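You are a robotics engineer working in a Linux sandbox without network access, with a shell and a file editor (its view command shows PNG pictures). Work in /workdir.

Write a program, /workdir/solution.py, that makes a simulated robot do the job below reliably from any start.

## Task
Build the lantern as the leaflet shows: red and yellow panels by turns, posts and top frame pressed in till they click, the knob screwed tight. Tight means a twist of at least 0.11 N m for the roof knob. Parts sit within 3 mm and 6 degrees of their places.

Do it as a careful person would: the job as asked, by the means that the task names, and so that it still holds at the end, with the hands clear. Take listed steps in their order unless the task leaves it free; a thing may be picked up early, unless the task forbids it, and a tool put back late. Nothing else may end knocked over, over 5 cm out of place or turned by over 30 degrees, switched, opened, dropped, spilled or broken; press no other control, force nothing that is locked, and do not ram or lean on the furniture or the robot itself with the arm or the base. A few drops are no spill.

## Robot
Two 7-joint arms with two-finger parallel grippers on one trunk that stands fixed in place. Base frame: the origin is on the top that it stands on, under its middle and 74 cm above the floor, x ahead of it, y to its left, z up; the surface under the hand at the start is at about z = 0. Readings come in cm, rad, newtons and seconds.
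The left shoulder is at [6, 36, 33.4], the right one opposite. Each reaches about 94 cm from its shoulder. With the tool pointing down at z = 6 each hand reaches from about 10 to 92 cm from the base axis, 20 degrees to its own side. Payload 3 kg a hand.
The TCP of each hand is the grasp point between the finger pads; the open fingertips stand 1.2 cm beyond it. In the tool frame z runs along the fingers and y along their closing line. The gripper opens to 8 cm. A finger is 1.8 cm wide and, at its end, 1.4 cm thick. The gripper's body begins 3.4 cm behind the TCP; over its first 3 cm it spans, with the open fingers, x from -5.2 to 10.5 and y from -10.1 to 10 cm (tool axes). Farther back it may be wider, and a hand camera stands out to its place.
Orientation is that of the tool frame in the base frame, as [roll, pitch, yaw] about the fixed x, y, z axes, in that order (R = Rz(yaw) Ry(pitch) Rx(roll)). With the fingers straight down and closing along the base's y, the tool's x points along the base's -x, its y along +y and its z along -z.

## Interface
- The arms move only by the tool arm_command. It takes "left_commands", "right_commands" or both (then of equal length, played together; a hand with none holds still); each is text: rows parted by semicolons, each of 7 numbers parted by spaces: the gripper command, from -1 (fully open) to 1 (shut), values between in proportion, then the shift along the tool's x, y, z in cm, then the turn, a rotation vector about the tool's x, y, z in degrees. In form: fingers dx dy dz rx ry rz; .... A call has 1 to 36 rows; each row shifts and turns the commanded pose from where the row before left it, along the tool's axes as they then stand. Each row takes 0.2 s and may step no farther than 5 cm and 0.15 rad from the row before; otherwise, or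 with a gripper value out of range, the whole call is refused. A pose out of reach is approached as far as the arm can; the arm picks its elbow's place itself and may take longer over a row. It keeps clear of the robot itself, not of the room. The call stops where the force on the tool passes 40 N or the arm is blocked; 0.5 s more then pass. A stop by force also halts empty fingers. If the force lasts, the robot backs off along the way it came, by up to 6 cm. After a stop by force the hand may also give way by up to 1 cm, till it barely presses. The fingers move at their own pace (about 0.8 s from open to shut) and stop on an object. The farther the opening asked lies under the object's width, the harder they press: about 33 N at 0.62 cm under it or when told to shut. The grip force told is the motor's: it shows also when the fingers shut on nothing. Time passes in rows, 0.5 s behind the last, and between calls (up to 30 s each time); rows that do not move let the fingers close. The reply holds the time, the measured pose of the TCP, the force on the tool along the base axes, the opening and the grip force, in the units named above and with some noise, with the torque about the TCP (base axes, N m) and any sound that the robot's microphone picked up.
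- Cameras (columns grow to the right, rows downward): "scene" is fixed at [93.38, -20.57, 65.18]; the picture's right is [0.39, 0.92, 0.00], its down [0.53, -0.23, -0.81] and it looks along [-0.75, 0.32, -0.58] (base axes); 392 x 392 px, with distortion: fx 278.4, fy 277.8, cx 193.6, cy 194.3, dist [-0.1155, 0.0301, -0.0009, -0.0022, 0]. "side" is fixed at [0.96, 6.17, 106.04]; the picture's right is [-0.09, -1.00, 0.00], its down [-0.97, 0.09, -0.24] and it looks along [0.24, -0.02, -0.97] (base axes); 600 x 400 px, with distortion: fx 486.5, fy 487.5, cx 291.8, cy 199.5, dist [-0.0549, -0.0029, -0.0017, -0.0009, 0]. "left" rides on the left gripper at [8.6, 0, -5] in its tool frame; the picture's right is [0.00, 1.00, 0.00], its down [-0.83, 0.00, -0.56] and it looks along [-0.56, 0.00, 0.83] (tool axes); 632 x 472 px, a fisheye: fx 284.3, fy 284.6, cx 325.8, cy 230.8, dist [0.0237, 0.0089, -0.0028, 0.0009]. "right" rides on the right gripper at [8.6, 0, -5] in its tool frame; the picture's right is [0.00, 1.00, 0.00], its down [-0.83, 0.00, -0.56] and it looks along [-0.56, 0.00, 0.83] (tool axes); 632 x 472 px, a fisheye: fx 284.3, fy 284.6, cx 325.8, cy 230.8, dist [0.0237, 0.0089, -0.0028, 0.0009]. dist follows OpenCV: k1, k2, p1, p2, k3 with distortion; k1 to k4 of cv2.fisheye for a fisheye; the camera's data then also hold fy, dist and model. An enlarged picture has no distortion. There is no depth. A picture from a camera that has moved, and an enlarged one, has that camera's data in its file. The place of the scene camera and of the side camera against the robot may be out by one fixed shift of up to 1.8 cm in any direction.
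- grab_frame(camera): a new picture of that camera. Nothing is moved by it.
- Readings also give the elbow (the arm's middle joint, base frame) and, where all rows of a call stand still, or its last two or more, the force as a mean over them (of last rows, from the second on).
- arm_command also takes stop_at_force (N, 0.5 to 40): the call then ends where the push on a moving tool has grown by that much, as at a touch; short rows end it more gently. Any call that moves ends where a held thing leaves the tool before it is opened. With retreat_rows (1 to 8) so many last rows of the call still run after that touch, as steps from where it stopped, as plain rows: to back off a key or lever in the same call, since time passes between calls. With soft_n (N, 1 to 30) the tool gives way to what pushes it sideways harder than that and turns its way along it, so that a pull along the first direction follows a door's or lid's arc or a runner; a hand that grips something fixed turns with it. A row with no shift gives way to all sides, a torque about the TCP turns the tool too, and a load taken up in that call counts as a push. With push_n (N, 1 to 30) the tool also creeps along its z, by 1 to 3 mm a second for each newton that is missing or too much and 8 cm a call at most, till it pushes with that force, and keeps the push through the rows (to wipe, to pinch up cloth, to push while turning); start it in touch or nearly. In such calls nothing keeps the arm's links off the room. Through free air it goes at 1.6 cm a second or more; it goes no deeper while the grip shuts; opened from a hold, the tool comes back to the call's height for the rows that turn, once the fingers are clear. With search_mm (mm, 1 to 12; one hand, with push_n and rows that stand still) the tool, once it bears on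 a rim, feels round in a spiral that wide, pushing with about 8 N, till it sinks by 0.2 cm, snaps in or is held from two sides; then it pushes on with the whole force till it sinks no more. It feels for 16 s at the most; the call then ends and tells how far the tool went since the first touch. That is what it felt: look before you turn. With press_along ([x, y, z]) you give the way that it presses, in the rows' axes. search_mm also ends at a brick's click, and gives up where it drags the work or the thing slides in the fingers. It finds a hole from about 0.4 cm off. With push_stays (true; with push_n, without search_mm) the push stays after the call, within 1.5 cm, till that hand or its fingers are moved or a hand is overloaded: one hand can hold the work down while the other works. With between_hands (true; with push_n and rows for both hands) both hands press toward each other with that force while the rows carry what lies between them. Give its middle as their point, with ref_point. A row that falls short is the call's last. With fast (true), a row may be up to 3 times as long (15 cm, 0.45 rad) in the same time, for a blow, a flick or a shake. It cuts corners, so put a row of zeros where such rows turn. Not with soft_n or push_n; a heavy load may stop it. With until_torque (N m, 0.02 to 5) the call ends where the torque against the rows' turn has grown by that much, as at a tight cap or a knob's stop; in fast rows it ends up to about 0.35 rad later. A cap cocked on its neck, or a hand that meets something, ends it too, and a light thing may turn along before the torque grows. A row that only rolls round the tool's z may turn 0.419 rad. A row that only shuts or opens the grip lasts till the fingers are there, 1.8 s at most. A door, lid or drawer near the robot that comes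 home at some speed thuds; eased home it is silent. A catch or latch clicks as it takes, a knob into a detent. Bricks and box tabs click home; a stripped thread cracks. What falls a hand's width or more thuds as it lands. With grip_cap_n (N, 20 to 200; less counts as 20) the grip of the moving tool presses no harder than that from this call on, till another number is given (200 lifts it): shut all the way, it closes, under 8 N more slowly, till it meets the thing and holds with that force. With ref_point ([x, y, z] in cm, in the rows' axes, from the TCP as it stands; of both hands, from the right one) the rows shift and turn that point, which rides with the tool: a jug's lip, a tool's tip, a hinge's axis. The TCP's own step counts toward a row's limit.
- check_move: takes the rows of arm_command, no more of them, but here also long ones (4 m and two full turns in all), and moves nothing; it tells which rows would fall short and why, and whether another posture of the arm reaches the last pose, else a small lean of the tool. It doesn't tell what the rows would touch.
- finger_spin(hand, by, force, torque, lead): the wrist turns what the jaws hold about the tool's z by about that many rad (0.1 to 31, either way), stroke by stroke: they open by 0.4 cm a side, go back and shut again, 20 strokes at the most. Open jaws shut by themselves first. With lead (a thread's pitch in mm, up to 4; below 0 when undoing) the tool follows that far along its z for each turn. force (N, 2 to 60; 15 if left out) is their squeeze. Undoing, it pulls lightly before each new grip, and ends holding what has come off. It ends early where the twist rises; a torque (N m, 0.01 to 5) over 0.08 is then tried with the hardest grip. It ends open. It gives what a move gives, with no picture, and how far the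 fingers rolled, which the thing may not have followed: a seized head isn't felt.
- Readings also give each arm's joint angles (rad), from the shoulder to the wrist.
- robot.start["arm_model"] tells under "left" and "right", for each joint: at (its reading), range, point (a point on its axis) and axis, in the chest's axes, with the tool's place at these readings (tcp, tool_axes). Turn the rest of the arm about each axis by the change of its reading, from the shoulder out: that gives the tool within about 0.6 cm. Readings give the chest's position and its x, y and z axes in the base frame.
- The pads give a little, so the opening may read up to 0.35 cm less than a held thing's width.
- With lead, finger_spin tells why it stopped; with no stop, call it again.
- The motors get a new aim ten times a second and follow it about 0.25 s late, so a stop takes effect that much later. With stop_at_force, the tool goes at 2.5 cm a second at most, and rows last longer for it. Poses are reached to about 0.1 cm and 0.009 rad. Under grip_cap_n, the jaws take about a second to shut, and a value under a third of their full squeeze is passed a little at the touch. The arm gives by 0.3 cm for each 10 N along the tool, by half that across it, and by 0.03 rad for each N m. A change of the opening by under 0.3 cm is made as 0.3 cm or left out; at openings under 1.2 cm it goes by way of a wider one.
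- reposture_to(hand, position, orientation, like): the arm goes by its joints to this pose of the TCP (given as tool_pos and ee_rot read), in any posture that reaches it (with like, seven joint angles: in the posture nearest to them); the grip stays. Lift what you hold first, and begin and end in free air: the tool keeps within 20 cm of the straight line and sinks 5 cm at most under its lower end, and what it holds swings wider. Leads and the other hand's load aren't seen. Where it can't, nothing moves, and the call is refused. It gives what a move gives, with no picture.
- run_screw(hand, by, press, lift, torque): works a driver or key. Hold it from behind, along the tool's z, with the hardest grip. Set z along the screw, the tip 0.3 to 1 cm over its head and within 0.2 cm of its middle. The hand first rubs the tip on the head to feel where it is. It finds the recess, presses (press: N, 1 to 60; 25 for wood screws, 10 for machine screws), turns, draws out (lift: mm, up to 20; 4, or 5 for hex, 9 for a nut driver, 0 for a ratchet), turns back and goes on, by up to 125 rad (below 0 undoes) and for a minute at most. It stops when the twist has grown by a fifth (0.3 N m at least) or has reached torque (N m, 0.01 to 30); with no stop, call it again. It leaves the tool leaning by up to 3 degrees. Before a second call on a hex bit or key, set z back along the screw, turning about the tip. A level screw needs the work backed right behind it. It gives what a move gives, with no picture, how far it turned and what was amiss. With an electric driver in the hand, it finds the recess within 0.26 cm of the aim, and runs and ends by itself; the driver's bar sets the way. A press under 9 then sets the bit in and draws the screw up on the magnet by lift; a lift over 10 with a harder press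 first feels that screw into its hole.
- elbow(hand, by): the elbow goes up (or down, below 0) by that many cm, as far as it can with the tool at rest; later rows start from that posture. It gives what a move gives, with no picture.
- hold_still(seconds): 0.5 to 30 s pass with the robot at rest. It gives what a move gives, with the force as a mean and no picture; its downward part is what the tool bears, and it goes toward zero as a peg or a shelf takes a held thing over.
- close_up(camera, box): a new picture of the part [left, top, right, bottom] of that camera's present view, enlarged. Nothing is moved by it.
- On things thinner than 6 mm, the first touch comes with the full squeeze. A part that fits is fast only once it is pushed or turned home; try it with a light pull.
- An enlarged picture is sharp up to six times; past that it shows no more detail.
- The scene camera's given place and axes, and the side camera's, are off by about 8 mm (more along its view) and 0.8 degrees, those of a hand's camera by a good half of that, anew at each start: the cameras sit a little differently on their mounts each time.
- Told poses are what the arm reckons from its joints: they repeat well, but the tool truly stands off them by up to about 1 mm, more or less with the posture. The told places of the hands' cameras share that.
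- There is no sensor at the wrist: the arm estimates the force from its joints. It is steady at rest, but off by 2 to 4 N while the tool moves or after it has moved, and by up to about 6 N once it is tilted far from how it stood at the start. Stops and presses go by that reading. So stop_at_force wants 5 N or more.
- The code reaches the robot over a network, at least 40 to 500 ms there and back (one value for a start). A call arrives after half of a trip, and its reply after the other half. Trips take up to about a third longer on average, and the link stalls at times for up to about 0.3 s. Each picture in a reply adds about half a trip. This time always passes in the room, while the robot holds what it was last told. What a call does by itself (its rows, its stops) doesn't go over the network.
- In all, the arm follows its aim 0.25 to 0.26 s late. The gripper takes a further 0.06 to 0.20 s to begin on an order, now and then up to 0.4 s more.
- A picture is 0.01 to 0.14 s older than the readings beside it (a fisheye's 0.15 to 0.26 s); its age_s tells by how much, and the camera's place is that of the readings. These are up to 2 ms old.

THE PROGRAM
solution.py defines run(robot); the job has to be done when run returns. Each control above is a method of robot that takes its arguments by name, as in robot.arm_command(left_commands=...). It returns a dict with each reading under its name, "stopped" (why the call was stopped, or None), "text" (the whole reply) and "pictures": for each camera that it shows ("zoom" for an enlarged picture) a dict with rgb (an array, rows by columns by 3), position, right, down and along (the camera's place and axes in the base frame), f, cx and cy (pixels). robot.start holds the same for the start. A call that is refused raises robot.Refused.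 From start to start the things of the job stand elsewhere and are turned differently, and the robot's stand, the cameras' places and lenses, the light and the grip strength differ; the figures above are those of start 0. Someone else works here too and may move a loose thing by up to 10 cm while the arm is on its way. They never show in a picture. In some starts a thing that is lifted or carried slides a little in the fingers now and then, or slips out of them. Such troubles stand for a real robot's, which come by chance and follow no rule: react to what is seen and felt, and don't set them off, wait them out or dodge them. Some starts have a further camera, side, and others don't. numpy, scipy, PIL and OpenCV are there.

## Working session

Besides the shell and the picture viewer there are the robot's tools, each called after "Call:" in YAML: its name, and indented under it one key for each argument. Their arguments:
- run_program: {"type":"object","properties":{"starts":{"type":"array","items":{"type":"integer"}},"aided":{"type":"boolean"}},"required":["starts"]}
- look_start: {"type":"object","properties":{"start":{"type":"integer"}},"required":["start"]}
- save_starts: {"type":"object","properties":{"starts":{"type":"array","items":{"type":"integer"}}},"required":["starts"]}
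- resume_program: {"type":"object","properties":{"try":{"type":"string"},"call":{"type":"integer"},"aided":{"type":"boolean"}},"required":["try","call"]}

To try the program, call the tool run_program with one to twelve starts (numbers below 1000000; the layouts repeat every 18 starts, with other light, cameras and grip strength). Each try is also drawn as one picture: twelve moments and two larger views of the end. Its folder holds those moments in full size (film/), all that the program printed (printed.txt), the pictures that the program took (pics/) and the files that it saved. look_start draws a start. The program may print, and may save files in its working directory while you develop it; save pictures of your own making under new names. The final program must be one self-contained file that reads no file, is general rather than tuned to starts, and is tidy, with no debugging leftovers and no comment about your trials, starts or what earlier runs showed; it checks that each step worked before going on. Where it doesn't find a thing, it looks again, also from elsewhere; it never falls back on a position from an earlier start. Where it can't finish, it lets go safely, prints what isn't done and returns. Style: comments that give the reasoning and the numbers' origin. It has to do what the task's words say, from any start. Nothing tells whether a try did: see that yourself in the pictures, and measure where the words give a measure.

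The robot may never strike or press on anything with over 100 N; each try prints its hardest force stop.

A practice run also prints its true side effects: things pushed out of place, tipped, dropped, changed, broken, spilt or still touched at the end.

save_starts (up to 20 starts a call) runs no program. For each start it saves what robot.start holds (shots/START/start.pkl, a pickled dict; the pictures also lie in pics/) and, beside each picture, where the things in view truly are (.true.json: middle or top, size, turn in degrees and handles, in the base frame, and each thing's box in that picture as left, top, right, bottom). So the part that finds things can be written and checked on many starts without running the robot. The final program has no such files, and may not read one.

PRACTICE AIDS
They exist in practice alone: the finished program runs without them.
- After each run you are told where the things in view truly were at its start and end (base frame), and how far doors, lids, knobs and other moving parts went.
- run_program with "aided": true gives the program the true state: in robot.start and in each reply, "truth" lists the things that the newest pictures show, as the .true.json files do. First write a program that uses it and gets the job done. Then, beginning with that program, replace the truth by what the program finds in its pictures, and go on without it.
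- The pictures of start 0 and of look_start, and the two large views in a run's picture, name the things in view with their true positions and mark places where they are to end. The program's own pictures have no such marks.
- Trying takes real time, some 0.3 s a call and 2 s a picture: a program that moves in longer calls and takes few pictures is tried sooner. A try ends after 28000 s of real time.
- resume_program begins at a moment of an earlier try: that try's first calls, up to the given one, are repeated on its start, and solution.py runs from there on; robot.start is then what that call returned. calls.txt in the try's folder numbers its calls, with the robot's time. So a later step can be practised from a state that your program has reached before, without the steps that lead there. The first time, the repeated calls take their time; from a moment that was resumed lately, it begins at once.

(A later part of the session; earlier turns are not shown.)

```bash
cd /workdir; sed -n 1,330p src/7_job*
```

```text
# ------------------------------------------------------------------------------------------------
# Looking
# ------------------------------------------------------------------------------------------------

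CONFIRMED = 0.45    # share of edges; true fits reach 0.65 to 0.95
CERTAIN = 0.78      # no false fit reaches this share

# How far a part may be off in the fingers (tool axes; cm, rad) if it has stayed put, and if it has slid.
STAYED = np.r_[0.12, 0.06, 0.1, np.radians([0.4, 1.2, 1.5])]
SLID = np.r_[0.5, 0.06, 0.7, np.radians([0.4, 6, 4])]

# Tool poses (x, y, z, yaw) from which the left camera overlooks the table; the right one's are
# their mirror images. The first three are always taken; the others serve a wider search.
OUTLOOKS = [(38, 34, 36, -15), (38, 29, 36, -90), (34, 24, 36, -175),
            (52, 44, 32, -170), (29, 54, 34, -10), (32, 10, 30, -180), (52, 14, 36, -150)]


class Eyes:
    """Finds and measures things with the hand cameras, and keeps the table up to date."""

    def __init__(self, arms, table, planner):
        self.arms, self.table, self.planner = arms, table, planner

    def robot_parts(self, arm):
        """What of the robot may stand in this arm's pictures, besides its own fingers."""
        return np.vstack([PEDESTALS, MAST] + [other.spheres for other in self.arms if other is not arm])

    def glance(self, arm, load=NO_BALLS):
        view = arm.glance(np.vstack([self.robot_parts(arm), load]))
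        if arm.table is not None:
            view.colours = colour_maps(view, arm.table)
        return view

    def zoom(self, arm, spheres, margin=0.5):
        corners = spheres[:, None, :3] + (spheres[:, None, 3:] + margin) * np.vstack([np.eye(3), -np.eye(3)])
        view = arm.zoom(corners.reshape(-1, 3), self.robot_parts(arm))
        view.colours = colour_maps(view, arm.table)
        return view

    def measure(self, kind, pose, views, sigma, without, load=NO_BALLS, frame=None):
        """Fits a pose, leaving out the edges that the load and all things but one hide."""
        spheres = np.vstack([self.table.spheres(without), load])
        spheres = spheres[length(spheres[:, :3] - pose[:3, 3]) < 35] * [1, 1, 1, 0.85]
        found, fit = fit_pose(kind, pose, views, sigma, spheres, frame)
        overlay(kind, pose, found, fit, views, sigma, spheres, "" if frame is None else "framed")  #DEV
        return found, fit

    def outlook(self, arm, x, y, z, yaw):
        self.planner.go(arm, shift(x, y * arm.side, z) @ downward(yaw * arm.side))
        arm.rest()
        return self.glance(arm)

    def survey(self):
        """Finds everything, and calibrates the cameras on the way."""
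        for arm in self.arms:
            arm.follow([raised(arm.pose, max(0, 37 - arm.pose[2, 3]))])
        views = {}
        for arm in self.arms:
            views[arm] = [self.outlook(arm, *place) for place in OUTLOOKS[:3]]
            arm.table = table_chroma(views[arm])
            for view in views[arm]:
                view.colours = colour_maps(view, arm.table)
        every = [view for arm in self.arms for view in views[arm]]
        self.find_large_things(every)
        for arm in reversed(self.arms):
            self.calibrate(arm)
            for view in views[arm]:
                view.remount(arm.mount)
        base = self.table.lantern.pose
        self.find_large_things(every)
        self.table.lantern.pose, self.table.lantern.known = base, True
        self.table.read_racks(every)
        for kind in (HOLDER, KNOB, CANDLE):
            pose, score = self.table.find(kind, every, rests=kind.rests[:2 if kind is KNOB else 1])
            note("found", kind.name, describe(pose), score)  #DEV
            self.table.things.append(Thing(kind, pose))

    def find_large_things(self, views):
        """The trays lie to either side and the leaflet at the back, all squarely to the robot."""
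        self.table.things, square, base = [], (-10, 0, 10), Lantern()
        for kind, area, yaws in ((TRAY, [(15, 55), (0, 55)], square), (TRAY, [(15, 55), (-55, 0)], square),
                                 (LEAFLET, [(50, 90), (-30, 30)], square), (ROOF, Table.AREA, None),
                                 (base, Table.AREA, None), (FRAME, Table.AREA, None)):
            pose, score = self.table.find(kind, views, area, kind.rests[:1], yaws)
            note("found", kind.name, describe(pose), score)  #DEV
            if score < SEEN / 2:
                raise Setback(f"the {kind.name} wasn't found")
            self.table.things.append(Thing(kind, pose, known=kind in (TRAY, LEAFLET)))
        self.table.lantern = self.table.of(base)[0]

    def calibrate(self, arm):
        """Finds how the camera truly sits on the hand, from the base seen from four sides.

        The base's height is known. A mount error moves the base's apparent place round with the
        hand's yaw, and the far picture tells an error of angle from one of place."""
        base, views, apparent = self.table.lantern, [], []
        for yaw, height, aside in ((-180, 20, (2, 0)), (-90, 14, (0, 0)), (-90, 34, (0, 22)), (0, 17, (-3, 0))):
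            x, y = base.pose[:2, 3]
            self.planner.go(arm, shift(x + aside[0], y + aside[1] * arm.side, height) @ downward(yaw * arm.side))
            arm.rest()
            view = self.zoom(arm, base.spheres, 1.5)
            pose, _ = self.table.search(BASE, [view], base).refine(base.pose[None], spread(0.8, 0.5, 0, 3))
            pose, fit = self.measure(BASE, pose, [view], spread(0.4, 0.8, 0.5, 2), base)
            if fit.share < CONFIRMED:
                raise Setback("the base isn't where it was seen")
            views.append(view)
            apparent.append(pose)

        def placing(values, view):
            return (inverse(view.told @ nudged(np.eye(4), values[:6]))
                    @ nudged(base.pose, [*values[6:8], 0, 0, 0, values[8]]))

        def misses(values):
            holes = circle(6, 2.25, 6)
            return np.concatenate([values / doubt] + [
                (view.pixels(apply(placing(values, view), holes)) - view.project(apply(pose, holes))).ravel()
                for view, pose in zip(views, apparent)])

        doubt = np.r_[spread(0.6, 0.6, 0.5, 0.5), 2, 2, 0.1]
        rough = least_squares(misses, np.zeros(9)).x
        fit = fit_edges(BASE, views, lambda step, view: placing(rough + step, view),
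                        np.r_[spread(0.1, 0.1, 0.25, 0.25), 0.1, 0.1, 0.01])
        values = rough + fit.step
        note("mount", arm.name, values, fit.share, fit.doubt)  #DEV
        if fit.share < 0.65:
            raise Setback("the base moved while the camera was calibrated")
        arm.mount = values[:6]
        base.pose = nudged(base.pose, [*values[6:8], 0, 0, 0, values[8]])

    def inspect(self, thing):
        """Measures a thing from two sides, or more if need be, and notes whether it is there.
        Returns the whole pictures."""
        wholes, zooms = [], []
        for _ in range(4):
            arm = self.planner.go_and_see(thing, wholes)
            arm.rest()
            if self.table.racked(thing) and not wholes and self.sight_loose(arm, thing):
                break
            wholes.append(self.glance(arm))
            if self.table.seek(thing, wholes, around(thing.middle)):
                search = CloseSearch(thing, wholes, self.table)
                candidates = search.candidates()
                thing.found_at(candidates[0][0])
                zooms.append(self.zoom(arm, thing.spheres, 2.0))
                enough = CERTAIN if len(zooms) == 2 else 0.65
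                if len(zooms) > 1 and self.identify(thing, zooms, search, candidates) > enough:
                    break
            elif len(wholes) > 1:       # from one side alone, it may be hidden or edge-on
                break
        return wholes

    def identify(self, thing, zooms, search, candidates):
        """Finds how the thing lies. Colours leave some of that open, so the likely poses are tried
        on the edges in turn. Returns the share of them that the pictures confirm."""
        kind, fits = thing.kind, []

        def merit(entry):
            # A part seldom comes to stand on its head.
            pose, fit = entry
            return fit.count * fit.share * (1 if pose[2, 2] > -0.5 else 0.85)

        for start, sigma in candidates:
            middle = shift(*Thing(kind, start).middle)
            fits += [self.measure(kind, start @ twin, zooms, sigma, thing, frame=middle)
                     for twin in (STANDING, *kind.twins)]
            pose, fit = max(fits, key=merit)
            if fit.share > CERTAIN:
                break
        thing.found_at(pose)
        thing.known = fit.share > CONFIRMED and search.scores(pose[None])[0] > SEEN
        note("identify", kind.name, describe(pose), fit.share, search.scores(pose[None])[0], "#%d" % _N[0])  #DEV
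        return fit.share

    def locate(self, thing):
        """Looks where the thing should be, then over the whole table from more and more places.
        Returns whether it was found."""
        places = [(arm, place) for place in OUTLOOKS for arm in self.arms]
        places.sort(key=lambda entry: entry[0].side * thing.middle[1] < 0)
        if thing.perch is not None and self.sight_perched(thing):
            return True
        views = self.inspect(thing)
        while places and not thing.known:
            views += [self.outlook(arm, *place) for arm, place in places[:3]]
            del places[:3]
            if self.table.seek(thing, views, Table.AREA):
                views += self.inspect(thing)
        return thing.known

    def sight_perched(self, thing):
        """Whether a part that fell over its seat has stayed there, in it or askew on it."""
        kind, seated, fallen, wholes, zooms = thing.kind, thing.perch, thing.pose, [], []
        thing.pose = seated
        for _ in range(2):
            arm = self.planner.go_and_see(thing, wholes)
            arm.rest()
            wholes.append(self.glance(arm))
            zooms.append(self.zoom(arm, thing.spheres, 2.0 if kind.small else 5.0))
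        search = self.table.search(kind, wholes, thing, self.table.lantern)
        starts = [seated, raised(seated, kind.fitting.depth)]
        starts += [search.refine(starts[1][None], spread(2, 1, 10, 15), 10)[0] for _ in range(3)]
        pose, fit = max((self.measure(Upper(kind, kind.fitting.depth * kind.small), start, zooms, spread(0.3, 0.3, 3, 3), thing)
                         for start in starts), key=lambda entry: entry[1].share * entry[1].count)
        note("perched", kind.name, describe(pose), fit.share, fit.count)  #DEV
        thing.known, thing.perch = fit.share > 0.65 and fit.count > 30, None
        thing.pose = pose if thing.known else fallen
        return thing.known

    def sight_loose(self, arm, thing):
        """Takes the thing's pose as this arm's own camera has it; returns whether it is there."""
        kind = thing.kind
        view = self.zoom(arm, thing.spheres, 1.0)
        if self.table.racked(thing):
            # It can lean a little in its stand, a panel only sideways.
            sigma = np.r_[0.35, 0.35, 0.05, np.radians([1.5, 0.3 if kind.period else 1.5, 1.5])]
            pose, fit = self.measure(Upper(kind, 1.7), thing.pose, [view], sigma, thing)
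        else:
            pose, fit = self.measure(kind, thing.pose, [view], spread(0.25, 0.05, 0.5, 2), thing)
        thing.known = fit.share > CONFIRMED
        if thing.known:
            thing.pose = pose
        return thing.known

    def sight_hold(self, arm, thing, hold, doubtful):
        """The held part's pose in the tool frame. The jaws centre it, but it may have slid along
        them. From the hand's own camera a slide can look like a tilt, so when in doubt the other
        hand's camera looks too."""
        kind, tool = thing.kind, arm.pose
        held = Thing(kind, tool @ hold)
        views = [self.zoom(arm, held.spheres)]
        pose, fit = self.measure(kind, held.pose, views, STAYED, thing, frame=tool)
        if fit.share < CERTAIN or doubtful:
            views = [self.zoom(arm, held.spheres, 2.0)] + self.sight_from_beside(arm, held)
            fits = [self.measure(kind, held.pose, views, STAYED, thing, frame=tool)]
            fits += [self.measure(kind, raised(held.pose, -drop), views, SLID, thing, frame=tool) for drop in (0, 1.5)]
            slid = max(fits[1:], key=lambda entry: entry[1].share)
            pose, _ = slid if slid[1].share > max(fits[0][1].share + 0.05, CONFIRMED) else fits[0]
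        return inverse(tool) @ pose

    def sight_from_beside(self, holder, thing):
        """The other hand's picture of a held thing, in a list; that is empty if it can't get one."""
        try:
            arm = self.planner.go_and_see(thing, holder=holder)
            arm.rest()
            views = [self.zoom(arm, thing.spheres, 2.5)]
        except Setback:
            views = []
        self.planner.use(holder)
        return views

    def sight_lantern(self, arm, held, load):
        """Measures the lantern afresh, since it stands loose and each push may shift it."""
        lantern = self.table.lantern
        spheres = lantern.spheres
        view = self.zoom(arm, spheres[spheres[:, 2] > lantern.kind.shown[0][1][2, 3]])
        sigma = spread(0.2, 0.08, 0.2, 1.5) if lantern.known else spread(0.5, 0.08, 0.2, 8)
        pose, fit = self.measure(lantern.kind, lantern.pose, [view], sigma, held, load)
        lantern.known = fit.share > CONFIRMED and fit.count > 25
        if not lantern.known:
            pose, score = self.table.find(lantern.kind, [self.glance(arm, load)], around(lantern.middle),
                                          without=[lantern, held])
            note("lantern?", describe(pose), score)  #DEV
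            if score < SEEN:
                return
        lantern.found_at(pose)

    def sight_seated(self, arm, thing):
        """The pose of a part that has been let go in its seat, or None if it isn't there."""
        kind, sunk = thing.kind, thing.kind.fitting.depth * (thing.pose[2, 3] < BASE.top)
        sigma = np.r_[0.1, 0.05, 0.1, np.radians([3, 0.3, 0.5])] if kind.period else spread(0.12, 0.25, 1, 1)
        pose, fit = self.measure(Upper(kind, sunk), thing.pose, [self.zoom(arm, thing.spheres)], sigma, thing)
        return pose if fit.share > CONFIRMED and length(pose[:3, 3] - thing.pose[:3, 3]) < 0.6 else None


# ------------------------------------------------------------------------------------------------
# Handling
# ------------------------------------------------------------------------------------------------

# The knob sinks 0.64 cm on a thread of 1 mm pitch. It is twisted to twice the 0.11 N m asked for,
# as the wrist's torque is known only to about 0.1 N m.
THREAD_DEPTH, THREAD_TURN, TWIST = 0.64, 2150, 0.22
STROKE = 238        # degrees; as far as the wrist rolls between its end stops


class Builder:
    def __init__(self, robot):
        self.link, self.table = Link(robot), Table()
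        self.arms = [Arm(self.link, "left"), Arm(self.link, "right")]
        self.planner = Planner(self.arms, self.table)
        self.eyes = Eyes(self.arms, self.table, self.planner)
        self.held = None        # the way of the part that is in a hand

    def pick(self, thing, way):
        """Takes the thing up. Its pose stays that of the place it came from."""
        arm, kind = way.arm, thing.kind
        arm.fingers = -1.0
        look, before = backed(way.tool, LOOK_DISTANCE), thing.pose
        if kind.facing(before, (look @ arm.camera)[:3, 3]) < 0.5:
            look = self.planner.aside(arm, look, 5 * before[:3, 1])
        self.planner.go(arm, look)
        arm.rest()
        if not self.eyes.sight_loose(arm, thing):
            raise Setback(f"the {kind.name} isn't where it was")
        tool = thing.pose @ inverse(before) @ way.tool
        if self.table.racked(thing):
            self.table.remember_stand(thing)
        arm.fingers = 1 - way.opening / 4
        arm.follow([backed(tool, LOOK_DISTANCE), backed(tool, 4.5)], stop_at_force=12)
        arm.settle(backed(tool, 4.5), 0.08)
        arm.follow([tool], stop_at_force=12)
        if length(arm.pose[:3, 3] - tool[:3, 3]) > 0.35:
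            raise Setback(f"the hand met something on its way to the {kind.name}")
        arm.settle(tool, 0.08)
        if isinstance(kind, Panel) and abs(thing.pose[2, 1]) > 0.9:
            arm.follow([raised(tool, -0.5)], stop_at_force=6)       # lying flat, it needs all the hold there is
        off = (inverse(arm.pose) @ tool)[:3, 3] * [1, 0, 1]
        arm.set_width(0)
        note("gripped", kind.name, arm.width, off)  #DEV
        if not max(0.12, way.width - 0.45) < arm.width < way.width + 0.5:
            arm.set_width(way.opening)
            thing.fell_at(thing.middle)
            raise Setback(f"the {kind.name} wasn't caught")
        thing.pose = tool @ way.hold
        self.held = way._replace(hold=shift(*off) @ way.hold)

    def check_hold(self, thing):
        """Raises a setback if the part has slipped out. It is then sought under the hand."""
        way, kind = self.held, thing.kind
        if way.arm.width < 0.5 * way.width:
            self.held, way.arm.fingers = None, -1.0
```

```bash
cd /workdir; sed -n 330,620p src/7_job*
```

```text
            self.held, way.arm.fingers = None, -1.0
            thing.fell_at(Thing(kind, way.arm.pose @ way.hold).middle)
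            if way.seat is not None and length((thing.middle - way.goal[:3, 3])[:2]) < (4 if kind.small else 9):
                thing.perch = way.goal
            raise Setback(f"the {kind.name} slipped out")

    def carry(self, thing, goal):
        arm = self.held.arm
        try:
            if length(arm.pose[:2, 3] - goal[:2, 3]) < 5 and length(step_between(arm.pose, goal)[3:]) < 0.15:
                arm.follow([raised(arm.pose, goal[2, 3] - arm.pose[2, 3]), goal])
            else:
                self.planner.travel(arm, goal, (thing, self.held))
            arm.rest()
        finally:
            self.check_hold(thing)

    def aim(self, thing, doubtful=False):
        """Hovers by the goal, and measures both the part in the fingers and the lantern."""
        arm, kind, lantern = self.held.arm, thing.kind, self.table.lantern
        for attempt in range(3):
            way = self.held
            hover = raised(way.goal, kind.fitting.hover) @ inverse(way.hold)
            if way.seat is not None and kind in (FRAME, ROOF):
                # These hide the lantern under them, so it is sighted past their side.
                hover = self.planner.aside(arm, raised(hover, 2), (15 + 2 * attempt) * hover[:3, 1], thing)
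            elif way.seat is not None:
                # A panel's dark foot shows against the table, but not against the slot and the posts.
                outward = 4 * (way.width < 0.5) * unit((way.goal - lantern.pose)[:3, 3] * [1, 1, 0])
                hover = self.planner.overlooking(arm, shift(*outward) @ hover, RED.fitting.hover - kind.fitting.hover)
            self.carry(thing, hover)
            self.held = way = way._replace(hold=self.eyes.sight_hold(arm, thing, way.hold, doubtful))
            self.check_hold(thing)
            if way.seat is None:
                return
            self.eyes.sight_lantern(arm, thing, moved_balls(arm.pose @ way.hold, kind.spheres))
            self.held = way._replace(goal=lantern.pose @ way.seat)
            if lantern.known:
                return
        raise Setback("the lantern can't be made out")

    def lower(self, thing, offsets):
        """Lowers the part by feel and presses it home; returns whether it got there. Each time
        that it meets the rim instead, it is lifted and tried at the next offset."""
        way, fitting, clicks = self.held, thing.kind.fitting, self.link.clicks
        arm, aimed = way.arm, way.goal @ inverse(way.hold)
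        depth = fitting.depth if way.seat is not None else 1.6 * self.table.is_stand(thing.kind, way.goal)

        def above():
            self.check_hold(thing)
            return arm.pose[2, 3] - aimed[2, 3]

        def home():
            if way.seat is None:
                return above() < 0.6
            return self.link.clicks > clicks if fitting.clicks else abs(above()) < min(0.3, 0.6 * fitting.depth)

        if length(arm.pose[:2, 3] - aimed[:2, 3]) > 1.5:
            arm.follow([raised(aimed, above())])
        if fitting.hover > depth + 3:
            arm.settle(raised(aimed, fitting.hover - 0.5), 0.05)
        for offset in offsets:
            tool = shift(*way.goal[:3, :3] @ offset) @ aimed
            if not arm.follow([raised(tool, depth + 0.4)], stop_at_force=8):
                arm.settle(raised(tool, depth + 0.4))
                arm.follow([raised(tool, -0.8)], stop_at_force=8)
            note(" touch", above(), offset[:2], step_between(tool, arm.pose)[:2], arm.reading("contact_force"))  #DEV
            if not home() and -0.3 < above() < depth - 0.12:
                # It has found the chamfer, so a firm push can only bring it home.
                arm.follow([raised(arm.pose, -above() - 1.5)], stop_at_force=fitting.force)
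                arm.rest()
                note(" pressed", above(), step_between(tool, arm.pose)[:2], arm.reading("contact_force"), self.link.clicks)  #DEV
            if home() or not 0.1 < above() < depth + 0.4:
                break
            arm.follow([raised(arm.pose, depth + 1.0 - above())])
        return home()

    def put(self, thing, seats):
        """Brings the held part to its goal and lets go. The offsets that it tries are steps of about
        the play that the parts have; a panel has the least of it across its faces."""
        arm, kind = self.held.arm, thing.kind
        for misses, along in enumerate((0, 0, 0.15, -0.15)):
            self.aim(thing, doubtful=misses % 2 == 1)
            if not self.planner.still_fits(thing, self.held):
                self.held = self.planner.choose_again(thing, self.held, seats) or self.held
                self.aim(thing)
            if isinstance(kind, Panel):
                offsets = lattice([along], [0, 0.13, -0.13, 0.26, -0.26], [0])
            else:
                offsets = [np.zeros(3), *circle(0.13 + 0.05 * misses, 0, 4, 45 * misses)]
            # A first miss on the lantern, which is measured afresh, more likely comes from a slide.
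            if self.lower(thing, offsets if misses or self.held.seat is None else offsets[:1]):
                break
        else:
            raise Setback(f"the {kind.name} doesn't go in")
        way, tool = self.held, arm.pose
        if kind is KNOB and way.seat is not None:
            way = self.screw(way)
        thing.pose = way.goal
        self.let_go(way)
        if way.seat is None:
            thing.known = self.table.racked(thing)
            thing.set_down += 1
        else:
            if not kind.fitting.clicks and kind is not KNOB:
                self.verify(thing, way, tool)
            self.table.things.remove(thing)
            self.table.lantern.kind = Lantern((*self.table.lantern.kind.parts, (kind, way.seat)))

    def let_go(self, way):
        arm, self.held = way.arm, None
        if way.width < 0.5:
            # A panel tips over against its slot's wall from 1.6 degrees on. Jaws that open by only
            # 0.16 cm a side keep it under that till it has come to rest.
            arm.set_width(0.62)
            self.link.call("hold_still", seconds=1)
            arm.follow([raised(arm.pose, height) for height in np.arange(0.5, 3.1, 0.5)])
        else:
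            arm.set_width(min(OPEN, way.width + 2 * FINGER_ROOM))
            arm.follow([raised(arm.pose, 3)], stop_at_force=12)
        arm.fingers = -1.0 if way.width > 2 else arm.fingers
        arm.follow([raised(arm.pose, LOOK_DISTANCE - 3)])

    def verify(self, thing, way, tool):
        """Looks whether a part that doesn't click sits in its place. A panel that leans is taken
        again with the tool pose it went in with, which sets it upright."""
        arm, panel, missed = way.arm, way.width < 0.5, 0
        for _ in range(5):
            arm.fingers, look = -1.0, raised(tool, LOOK_DISTANCE)
            if panel or missed:
                arm.follow([self.planner.aside(arm, look, (5 + 2 * missed) * look[:3, 1], thing)])
            arm.rest()
            pose = self.eyes.sight_seated(arm, thing)
            if pose is None:
                missed += 1
                if missed == 3:
                    # It was felt to go home, so it counts as out only if it shows somewhere else.
                    thing.known = False
                    if self.eyes.locate(thing) and length(thing.middle - Thing(thing.kind, way.goal).middle) > 1.5:
                        raise Setback(f"the {thing.kind.name} hasn't stayed in its place")
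                    return
            elif panel and angle_between(pose[:3, 2], UP) > 2:
                note("  LEANS")  #DEV
                arm.fingers = 1 - 2.4 / 4       # its top may be 0.7 cm aside
                arm.follow([look])
                arm.settle(raised(tool, 4))
                if not arm.follow([tool], stop_at_force=8):
                    arm.set_width(0)
                self.let_go(way)
            else:
                return

    def screw(self, way):
        """Turns the knob down its thread, stroke by stroke; returns the way with its new seat.

        The hand pushes down as it turns, or the whole lantern would turn along from 0.15 N m on.
        The torque reading is noisy and now and then ends a stroke for nothing, so the knob counts
        as home only when two more strokes meet the same twist at once."""
        arm, turned, firm = way.arm, 0.0, 0
        axis, height = shift(*(arm.pose @ way.hold)[:2, 3]), arm.pose[2, 3]

        def stroke(degrees, **options):
            room, local = arm.roll_room(), inverse(axis) @ arm.pose
            stopped = arm.follow([axis @ turn("z", -angle) @ local for angle in np.arange(0, min(room, degrees), 7)],
                                 push_n=10, **options)
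            note(" stroke", room, room - arm.roll_room(), turned, stopped and stopped[:18], describe(arm.pose), arm.reading("wrist_torque"), arm.reading("contact_force"), arm.width, [(o["centre"], o["yaw"]) for o in arm.link.readings.get("truth", []) if "base" in o["name"]])  #DEV
            return room - arm.roll_room(), stopped

        def regrip():
            # Once the push is off, the hand sinks, so it is brought back to the knob's height.
            arm.set_width(way.width + 0.8)
            arm.roll(arm.roll_room() - STROKE)
            sunk = THREAD_DEPTH * min(1.0, turned / THREAD_TURN)
            tool = axis @ shift(0, 0, height - sunk) @ downward(heading(-arm.pose[:3, 0]))
            arm.follow([raised(tool, 1.0), tool])
            arm.settle(tool, 0.06)
            arm.set_width(0)
            note(" regrip", describe(arm.pose), arm.width)  #DEV
            if abs(arm.width - way.width) > 0.3:
                raise Unfinished("the knob isn't between the fingers")

        for _ in range(30):
            gained, stopped = stroke(STROKE, until_torque=TWIST)
            turned += gained
            firm = firm + 1 if stopped and gained < 12 else int(bool(stopped))
            if firm >= 3 and turned > 0.7 * THREAD_TURN:
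                break
            regrip()
        else:
            raise Unfinished("the knob doesn't get tight")
        # A last pull, which needs no sensing: squeezing with 20 N, the jaws slip at about 0.29 N m.
        stroke(25, grip_cap_n=20)
        seat = raised(way.seat, -THREAD_DEPTH)
        return way._replace(seat=seat, goal=self.table.lantern.pose @ seat)

    def put_back(self, thing):
        """Frees the hand by the way that is surest to be open: back to where the part came from."""
        self.held = self.held._replace(goal=thing.pose, seat=None)
        try:
            self.put(thing, [])
        except Setback:
            if self.held:
                thing.pose = self.set_down()

    def set_down(self):
        """Lets go of the held part where it first touches, straight below; returns its pose there."""
        way = self.held
        way.arm.follow([raised(way.arm.pose, -way.arm.pose[2, 3])], stop_at_force=6)
        pose = way.arm.pose @ way.hold
        self.let_go(way)
        return pose

    def move(self, thing, seats):
        """Moves the thing into one of the seats, or else to a place that allows a better grip.
        Returns False if there is no way to take it."""
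        way = None
        try:
            for stray in (self.table.lantern, thing):
                if not stray.known and not self.eyes.locate(stray):
                    raise Unfinished(f"the {stray.kind.name} can't be found")
            way = self.planner.choose(thing, seats)
            if way is None:
                thing.known = False
                return False
            self.pick(thing, way)
            self.put(thing, seats)
        except Setback as setback:
            print(f"Trying again: {setback}.")
            note("SETBACK", setback)  #DEV
            if self.held:
                self.put_back(thing)
            if way:
                thing.failed.append((way.arm, way.tool))
            thing.known = False
        return True

    def install(self, kind, seats):
        """Puts one more part of this kind into one of the seats."""
        free = [seat for seat in seats if not self.table.lantern.kind.has(kind, seat)]
        for _ in range(14):
            # Taking the farthest first frees the racks' far places for those that need a new grip.
            thing = max(self.table.of(kind), key=lambda t: (not self.table.racked(t) or t.set_down > 0, t.pose[0, 3]))
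            note("=====", kind.name, describe(thing.pose), self.link.readings["clock"], "call", self.link.count); checkpoint(self)  #DEV
            mover = thing
            for _ in range(3):      # what is in its way may be hemmed in too
                if mover is None or self.move(mover, free if mover is thing else []):
                    break
                mover = self.planner.in_the_way(mover)
                note("in the way", mover and mover.kind.name, mover and describe(mover.pose))  #DEV
            if thing not in self.table.things:
                return
        raise Unfinished(f"the {kind.name} couldn't be put in")

    def survey(self):
        for _ in range(4):
            try:
                return self.eyes.survey()
            except Setback as setback:
                print(f"Looking again: {setback}.")
                note("SETBACK", setback)  #DEV
        raise Unfinished("the parts can't be made out")

    def missing(self):
        """The names of the parts that aren't in yet."""
        built = self.table.lantern.kind if self.table.lantern else Lantern()
        return [kind.name for kind, seats in STEPS for seat in seats if not built.has(kind, seat)]

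    def finish(self):
        """Sets down whatever is still held, and takes both hands away."""
        if self.held:
            self.set_down()
        try:
            self.planner.use(None)
        except Setback as setback:
            print(f"The hands stay where they are: {setback}.")


def run(robot):
    builder = Builder(robot)
    try:
        builder.survey()
        for kind, seats in STEPS:
            for _ in seats:
                builder.install(kind, seats)
        print("The lantern is built.")
    except Unfinished as reason:
        print(f"Stopped, as {reason}. Not put in: {', '.join(builder.missing())}.")
    builder.finish()
```

```bash
cd /workdir; cat src/4_finding*; cat src/0_dev.txt
```

```text
# ------------------------------------------------------------------------------------------------
# Finding things by their colours
# ------------------------------------------------------------------------------------------------

SEEN = 0.3          # colour score; true finds reach 0.35 to 0.9


def chroma(rgb):
    """Log ratios of red and blue to green, which light and shade leave alone."""
    return np.log(rgb[..., ::2] / rgb[..., 1:2])


def table_chroma(views):
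    """The bare table's colour, against which a camera's colour cast is taken out. It is the
    commonest colour in front of the robot, at the table's height."""
    spots, found = lattice(np.arange(5, 60, 2), np.arange(-60, 61, 2), [0]), []
    for view in views:
        pixels = view.project(spots)
        found.append(chroma(sample(view.rgb, pixels[None])[0][view.usable(pixels)]))
    found = np.vstack(found)
    peers = [(length(found - colour) < 0.04).sum() * (colour[0] > colour[1]) for colour in found[::5]]
    typical = found[::5][np.argmax(peers)]
    return np.median(found[length(found - typical) < 0.08], axis=0)


def colour_maps(view, table):
    """For each colour a picture that runs from -1 (surely not) over 1 (it) to 2 (vividly it). The
    limits lie halfway between the measured colours of the parts, relative to the table's."""
    red, blue = np.moveaxis(chroma(view.rgb) - table.astype(np.float32), -1, 0)
    cool = blue - red
    maps = {"blue": (cool - 0.42) / 0.12,
            "red": (red - 0.45) / 0.12,
            "brown": (0.13 - np.hypot(red - 0.25, blue + 0.16)) / 0.06,
            "gold": np.minimum(-blue - 0.33, 0.55 - red) / 0.1,
            "amber": (-blue - 0.14) / 0.08,
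            "straw": (0.11 - np.hypot(red - 0.06, blue + 0.18)) / 0.05,
            "pale": np.minimum((cool - 0.05) / 0.04, (0.4 - cool) / 0.1)}
    rows, columns = np.indices(red.shape)
    usable = view.usable(np.dstack([columns, rows])) & ~covered(view, view.blockers)
    return {name: np.clip(value, -1, 2) * usable for name, value in maps.items()}


def covered(view, spheres):
    """The part of the picture that the spheres cover."""
    mask = np.zeros(view.rgb.shape[:2], np.uint8)
    rays = spheres[:, :3] - view.eye
    near = (unit(rays) @ view.pose[:3, 2] > 0.1) & (length(rays) > spheres[:, 3])
    radii = view.picture["f"] * (spheres[:, 3] + 0.4) / length(rays)
    for pixel, radius in zip(view.project(spheres[near, :3]), radii[near]):
        cv2.circle(mask, (int(pixel[0]), int(pixel[1])), int(1.1 * radius) + 1, 1, -1)
    return mask > 0


def around(point, radius=13):
    """The area in which a thing is sought first: it may have been moved by 10 cm."""
    return [(middle - radius, middle + radius) for middle in point[:2]]


class Search:
    """Scores poses of one kind against the colours in some views.

    Where a known thing covers the picture nothing speaks against a pose, since the thing may hide
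    it. Only a vivid colour speaks for it there, and none that the thing has itself."""

    def __init__(self, kind, views, known):
        self.kind, self.marks, self.layers = kind, kind.marks, []
        for view in views:
            maps = {colour: np.minimum(view.colours[colour], 1) for colour, _, _ in kind.marks}
            pieces = [(other, covered(view, moved_balls(pose, other.spheres)))
                      for thing in known if thing.kind is not TRAY for other, pose in thing.pieces]
            for colour, image in maps.items():
                for other, mask in sorted(pieces, key=lambda piece: colour in piece[0].colours):
                    image[mask] = np.maximum(view.colours[colour][mask] - 1, 0) * (colour not in other.colours)
            self.layers.append((view, maps))

    def agreements(self, poses):
        """For each group of marks, how well the views bear it out at each pose: from -1 to 1."""
        trusts = [np.minimum(1, 40 / length(poses[:, :3, 3] - view.eye)) ** 2 * self.kind.facing(poses, view.eye)
                  for view, _ in self.layers]
        for colour, sign, points in self.marks:
            marks, total, weight = apply(poses, points), 0, 0.1
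            for (view, maps), trust in zip(self.layers, trusts):
                value = sample(maps[colour], view.project(marks))
                total = total + trust * sign * value.mean(1)
                weight = weight + trust * (0.25 + 0.75 * (value != 0).mean(1))
            yield total / weight

    def scores(self, poses):
        """About 1 for a pose that all views confirm; 0 or less where there is nothing."""
        groups = list(self.agreements(poses.astype(np.float32)))
        # Bare table meets every "should not", so the worst group of marks counts for half.
        return (np.min(groups, axis=0) + np.mean(groups, axis=0)) / 2

    def refine(self, poses, sigma, rounds=7, brood=500):
        """The best pose near the given ones, by a random search that narrows, and its score."""
        for k in range(rounds):
            parents = poses[RANDOM.integers(len(poses), size=brood)]
            steps = RANDOM.normal(size=(brood, 6)) * sigma * 0.7 ** k
            children = parents.copy()
            children[:, :3, :3] = Rotation.from_rotvec(steps[:, 3:]).as_matrix() @ parents[:, :3, :3]
            children[:, :3, 3] += steps[:, :3] + (parents - children)[:, :3, :3] @ self.kind.middle
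            poses = np.vstack([poses, children])
            scores = self.scores(poses)
            poses = poses[np.argsort(-scores)[:10]]
        return poses[0], scores.max()

    def seeds(self, spots, rests, yaws=None):
        """For each rest pose in each direction: the 20 best of all spots for it, and their scores."""
        for rest in rests:
            period = self.kind.period if abs(rest[2, 2]) > 0.9 else 360
            for yaw in yaws or np.arange(0, max(period, 1), 15):
                poses = np.repeat([turn("z", yaw) @ self.kind.centred(rest)], len(spots), 0)
                poses[:, :3, 3] += spots
                scores = self.scores(poses)
                top = np.argsort(-scores)[:20]
                yield poses[top], scores[top]

    def best(self, spots, rests, yaws=None):
        poses, scores = map(np.concatenate, zip(*self.seeds(spots, rests, yaws)))
        size = np.ptp(self.kind.spheres[:, :2], axis=0).max()
        return self.refine(poses[np.argsort(-scores)[:20]], spread(0.4 + 0.03 * size, 0, 0, 8))


def patch_near(view, image, point, radius):
    """Pixels along the border of the main patches of a colour round a point, and their area in cm2."""
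    scale, centre = view.picture["f"] / length(point - view.eye), view.project(point)
    mask = cv2.morphologyEx((image > 0.2).astype(np.uint8), cv2.MORPH_OPEN, np.ones((3, 3)))
    borders = [border[:, 0] for border in cv2.findContours(mask, cv2.RETR_EXTERNAL, cv2.CHAIN_APPROX_NONE)[0]]
    areas = np.array([cv2.contourArea(border) / scale ** 2 * (length(border.mean(0) - centre) < radius * scale)
                      for border in borders] + [0])
    main = np.flatnonzero(areas > max(0.15, 0.2 * areas.max()))
    if not len(main):
        return None, 0
    border = np.vstack([borders[k] for k in main])
    return border[np.linspace(0, len(border) - 1, 24).astype(int)], areas[main].sum()


class CloseSearch(Search):
    """A search for a part whose place is roughly known, but which may lie anyhow.

    From some sides the marks beside a small part lie in front of it. So these are left out, and a
    pose has to account for the part's whole patch of colour instead."""

    def __init__(self, thing, views, table):
        kind = thing.kind
        super().__init__(kind, views, [other for other in table.things if other is not thing])
        self.table, self.guess = table, apply(thing.pose, kind.marks[0][2]).mean(0)
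        radius = 2 + 0.6 * np.ptp(kind.marks[0][2], axis=0).max()
        patches = [(view, *patch_near(view, maps[kind.marks[0][0]], self.guess, radius)) for view, maps in self.layers]
        largest = max(area for _, _, area in patches)
        self.borders = [(view, border) for view, border, area in patches if area > 0.15 * largest and kind.small]
        if self.borders:
            self.marks = kind.marks[:1]

    def agreements(self, poses):
        yield from super().agreements(poses)
        centres, misses = apply(poses, self.kind.spheres[:, :3]), []
        for view, border in self.borders:
            apart = cdist(view.project(centres).reshape(-1, 2), border).reshape(len(poses), -1, len(border))
            apart *= (length(centres - view.eye) / view.picture["f"])[..., None]
            misses.append(np.clip((apart - self.kind.spheres[:, 3:]).min(1), 0, 1.5).mean(1))
        if misses:
            yield 1 - 3 * np.mean(misses, axis=0)

    def askew(self, anchor):
        """The best poses that differ from one another, however turned: a part may lean on another thing."""
        poses = np.tile(np.eye(4), (3000, 1, 1))
        poses[:, :3, :3] = Rotation.random(len(poses), random_state=RANDOM).as_matrix()
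        poses[:, :3, 3] = anchor - apply(poses, self.marks[0][2]).mean(1)
        poses = poses[np.argsort(-self.scores(poses))]
        for _ in range(4):
            yield self.refine(poses[:1], spread(0.6, 0.6, 10, 10), 9, 200)
            alike = poses[:, :3, 2] @ poses[0, :3, 2] > 0.9
            poses = poses[~(alike & (np.abs(poses[:, :3, 1] @ poses[0, :3, 1]) > (0.9 if self.kind.period else -1)))]

    def candidates(self):
        """Likely poses, the best first, each with how far it may be off. Lying level counts for more."""
        # The anchor is the point in space that shows in the middle of the patches.
        anchor = least_squares(lambda point: np.concatenate(
            [point - self.guess] + [view.project(point) - border.mean(0) for view, border in self.borders]), self.guess).x
        seeds = list(self.seeds(self.table.spots(*around(anchor, 3.5), 0.5), self.kind.rests))
        top = max(scores[0] for _, scores in seeds)
        found = [(*self.refine(poses, spread(0.3, 0, 0, 4), 4, 100), spread(0.3, 0.08, 0.7, 5))
                 for poses, scores in seeds if scores[0] > top - 0.3]
        found += [(pose, score - 0.1, spread(0.4, 0.4, 5, 5)) for pose, score in self.askew(anchor)]
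        found.sort(key=lambda entry: -entry[1])
        return [(pose, sigma) for pose, score, sigma in found[:30] if score > found[0][1] - 0.2]


class Blot(Kind):
    """Just a bit of a kind's colour, at any height: that shows however the part has come to lie."""
    spheres = balls(np.zeros((1, 3)), 0.3)
    rests = [shift(0, 0, height) for height in (1, 2.5, 4, 6, 9, 13)]

    def __init__(self, kind):
        self.marks = [(kind.marks[0][0], 1, circle(0.25, 0, 3))]


class Thing:
    def __init__(self, kind, pose, known=False):
        self.kind, self.pose = kind, pose
        self.known = known          # its pose is known well enough to choose a grip
        self.set_down = 0           # how often it has been set down for a new grip
        self.failed = []            # the arms and tool poses with which it went wrong
        self.perch = None           # its place on the lantern, if it fell while over that

    @property
    def spheres(self):
        return moved_balls(self.pose, self.kind.spheres)

    @property
    def pieces(self):
        """The kinds and poses of the parts that it is made of."""
        return [(kind, self.pose @ seat) for kind, seat in getattr(self.kind, "parts", [(self.kind, STANDING)])]

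    @property
    def middle(self):
        return self.spheres[:, :3].mean(0)

    def fell_at(self, point):
        """Guesses that it lies under the point."""
        self.pose = self.kind.rests[:2][-1]
        self.pose = shift(*(point - self.middle)[:2]) @ self.pose

    def found_at(self, pose):
        """Of the upright poses that look alike, it takes the one that is turned the least."""
        if self.kind.period and pose[2, 2] > 0.9:
            turned = heading(pose[:3, 0]) - heading(self.pose[:3, 0])
            pose = pose @ turn("z", wrapped(turned, self.kind.period) - turned)
        self.pose = pose


class Table:
    """What is known to stand on the table."""
    AREA = (-8, 70), (-64, 64)      # as far as the arms can work

    def __init__(self):
        self.things, self.lantern = [], None
        self.stands = {POST: [], RED: [], YELLOW: []}     # the trays' sockets and slots
        self.racks = NO_BALLS                             # their walls, which are 1.6 cm high

    def of(self, kind):
        return [thing for thing in self.things if thing.kind is kind]

    def spheres(self, *without):
        return np.vstack([NO_BALLS] + [thing.spheres for thing in self.things if thing not in without])

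    def floor(self, points):
        """The height of the top under each point: the base, a tray's floor or the table."""
        heights = np.zeros(len(points))
        for tray in self.of(TRAY):
            heights[np.all(np.abs(apply(inverse(tray.pose), points)[:, :2]) < TRAY.half, 1)] = TRAY.floor
        if self.lantern in self.things:
            heights[length(points[:, :2] - self.lantern.pose[:2, 3]) < 6.8] = BASE.top
        return heights

    def spots(self, xs, ys, step):
        points = lattice(np.arange(*xs, step), np.arange(*ys, step), [0])
        return points + self.floor(points)[:, None] * UP

    def search(self, kind, views, *without):
        return Search(kind, views, [thing for thing in self.things if thing not in without])

    def find(self, kind, views, area=AREA, rests=None, yaws=None, without=()):
        """The likeliest pose of a thing of this kind, and its score."""
        step = np.clip(np.ptp(kind.marks[0][2], axis=0).max() / 7, 0.5 if kind is CANDLE else 0.9, 2.5)
        spots = self.spots(*area, step) * [1, 1, not isinstance(kind, (Tray, Lantern))]
        return self.search(kind, views, *without).best(spots, rests or kind.rests, yaws)

    def seek(self, thing, views, area):
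        """Moves the thing's pose to where it shows best; returns whether it shows well enough."""
        pose, score = self.find(thing.kind, views, area, without=[thing])
        note("seek", thing.kind.name, describe(pose), score)  #DEV
        if thing.kind.small and score < 0.45:
            blot, strength = self.find(Blot(thing.kind), views, area, without=[thing])
            note("  blot", describe(blot), strength)  #DEV
            if strength > 0.55:
                marks = apply(pose, thing.kind.marks[0][2])
                pose, score = shift(*(blot[:3, 3] - marks.mean(0))) @ pose, strength
        if score > SEEN:
            thing.found_at(pose)
        return score > SEEN

    def read_racks(self, views):
        """Each tray has a row of six places, 4.2 cm apart, along one of its long sides."""
        def rows(offset):
            return [np.array([tray.pose @ shift(4.2 * (k - 2.5), side * offset, TRAY.floor) @ turn("z", 90)
                              for k in range(6)]) for tray in self.of(TRAY) for side in (-1, 1)]

        search = self.search(POST, views)
        sockets = max(rows(10.75), key=lambda row: search.scores(row).sum())
        self.things += [Thing(POST, pose, known=True) for pose in sockets]
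        searches = self.search(RED, views), self.search(YELLOW, views)
        slots = max(rows(9.75), key=lambda row: np.maximum(*(s.scores(row) for s in searches)).sum())
        # Only a panel's top shows past its neighbours, and only where it is seen from the side.
        votes, tops = np.zeros(6), apply(slots, lattice([-1.4, -0.7, 0.7, 1.4], [0], [8.5, 9.2, 9.9]))
        for view in views:
            sight = tops.mean(1) - view.eye
            facing = np.abs(unit(sight) @ slots[0][:3, 1]) * (40 / length(sight)) ** 2
            redness = np.minimum(view.colours["red"], 1) - np.minimum(view.colours["straw"], 1)
            votes += facing * sample(redness, view.project(tops)).mean(1)
        self.things += [Thing(RED if vote > np.median(votes) else YELLOW, pose, known=True)
                        for pose, vote in zip(slots, votes)]
        self.racks = balls(np.vstack([*apply(sockets, UP[None]), *apply(slots, lattice(range(-2, 3), [0], [1]))]), 0.7)
        slots = list(slots)
        self.stands = {POST: list(sockets), RED: slots, YELLOW: slots}

    def is_stand(self, kind, pose):
        """Whether a part with this pose stands in a socket or slot of a tray."""
        return pose[2, 2] > 0.97 and any(length(stand[:3, 3] - pose[:3, 3]) < 1.2 for stand in self.stands.get(kind, ()))

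    def racked(self, thing):
        return self.is_stand(thing.kind, thing.pose)

    def remember_stand(self, thing):
        """A part measured in its rack shows exactly where that socket or slot is."""
        stands = self.stands[thing.kind]
        mouth = apply(thing.pose, 1.5 * UP[None])[0]
        nearest = np.argmin([length(stand[:3, 3] - mouth) for stand in stands])
        stands[nearest] = shift(*mouth[:2], thing.pose[2, 3]) @ turn("z", heading(thing.pose[:3, 0]))

import pickle as _pickle, time as _time
_LOG = open("log.txt", "w"); _T0 = _time.time(); _N = [0]; _FITS = []
np.set_printoptions(precision=3, suppress=True, linewidth=200)
def note(*a):
    print("%4.0f" % (_time.time() - _T0), *[round(float(v), 3) if isinstance(v, (float, np.floating)) else v for v in a], file=_LOG, flush=True)
def describe(p):
    t = angle_between(p[:3, 2], UP)
    if t > 80 and p[2, 2] < 0.1 and abs(np.linalg.det(p[:3, :3])) > 0:
        return "(%.2f %.2f %.2f t%.1f h%.0f y%.0f)" % (*p[:3, 3], 180 - t, heading(-p[:3, 2]), heading(np.cross(p[:3, 1], UP)))
    return "(%.2f %.2f %.2f T%.1f y%.1f)" % (*p[:3, 3], t, heading(p[:3, 0]))
def overlay(kind, prior, pose, fit, views, sigma, spheres, tag=""):
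    _N[0] += 1
    note("  fit#%d" % _N[0], kind.name, tag, describe(pose), "step", fit.step[:3].round(2), np.degrees(fit.step[3:6]).round(1), "share %.2f n%d" % (fit.share, fit.count), "dbt", fit.doubt[:3].round(2))
    ims = []
    for v in views:
        im = v.picture["rgb"].copy()
        e = kind.outline(apply(inverse(pose), v.eye[None])[0]); P = apply(pose, e.points)
        for p, h in zip(v.project(P), hidden(v.eye, P, np.vstack([spheres, v.blockers]))):
            if abs(p).max() < 3000: cv2.circle(im, tuple(int(a) for a in p * 16), 14, (255, 0, 255) if h else (0, 255, 0), -1, cv2.LINE_AA, 4)
        ims.append(im)
    cv2.imwrite("fit%03d.jpg" % _N[0], np.hstack(ims)[..., ::-1], [cv2.IMWRITE_JPEG_QUALITY, 85])
    _FITS.append(dict(n=_N[0], kind=kind.name, tag=tag, prior=prior, pose=pose, sigma=sigma, spheres=spheres.astype(np.float32),
                      parts=[(k.name, s) for k, s in getattr(kind, "parts", [])],
                      views=[dict(number=v.number, pose=v.pose, told=v.told, blockers=v.blockers.astype(np.float32), truth=v.truth, tool=v.tool, meta={k: x for k, x in v.picture.items() if k != "rgb"}) for v in views]))
    _pickle.dump(_FITS[-1], open("fit%03d.pkl" % _N[0], "wb"))
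    t = views[-1].truth
    if t and tag == "" and kind.name == "lantern": note("      lean", [(o["name"][:4], o["tilt"]) for o in t if "panel" in o["name"] and length(np.array(o["centre"][:2]) - pose[:2, 3]) < 7], [(o["centre"], o["yaw"]) for o in t if "base" in o["name"]])
    if t and kind.name != "lantern":
        m = apply(pose, np.array([[0, 0, {"post": 6.05, "candle": 3.5, "candle holder": 1.4, "base": 1.2, "roof": 2.3, "knob": 1.9, "top frame": 3.4}.get(kind.name, 5.5)]]))[0]
        b = min(t, key=lambda o: length(np.array(o["centre"]) - m))
        note("      truth", b["name"], "err", (m - b["centre"]).round(2), "tilt", b["tilt"], "yaw", b["yaw"])
def checkpoint(b):
    t = b.table
    _pickle.dump(dict(things=[(x.kind.name, x.pose.tolist(), bool(x.known), x.set_down) for x in t.things], parts=[(k.name, p.tolist()) for k, p in t.lantern.kind.parts],
                      stands={k.name: np.array(v).tolist() for k, v in t.stands.items()}, arms=[(a.mount.tolist(), a.table.tolist(), a.fingers, a in b.planner.busy) for a in b.arms],
                      readings={k: np.array(v).tolist() for k, v in b.link.readings.items() if k.startswith(("left_", "right_", "clock"))}, count=b.link.count), open("cp%04d.pkl" % b.link.count, "wb"))
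```

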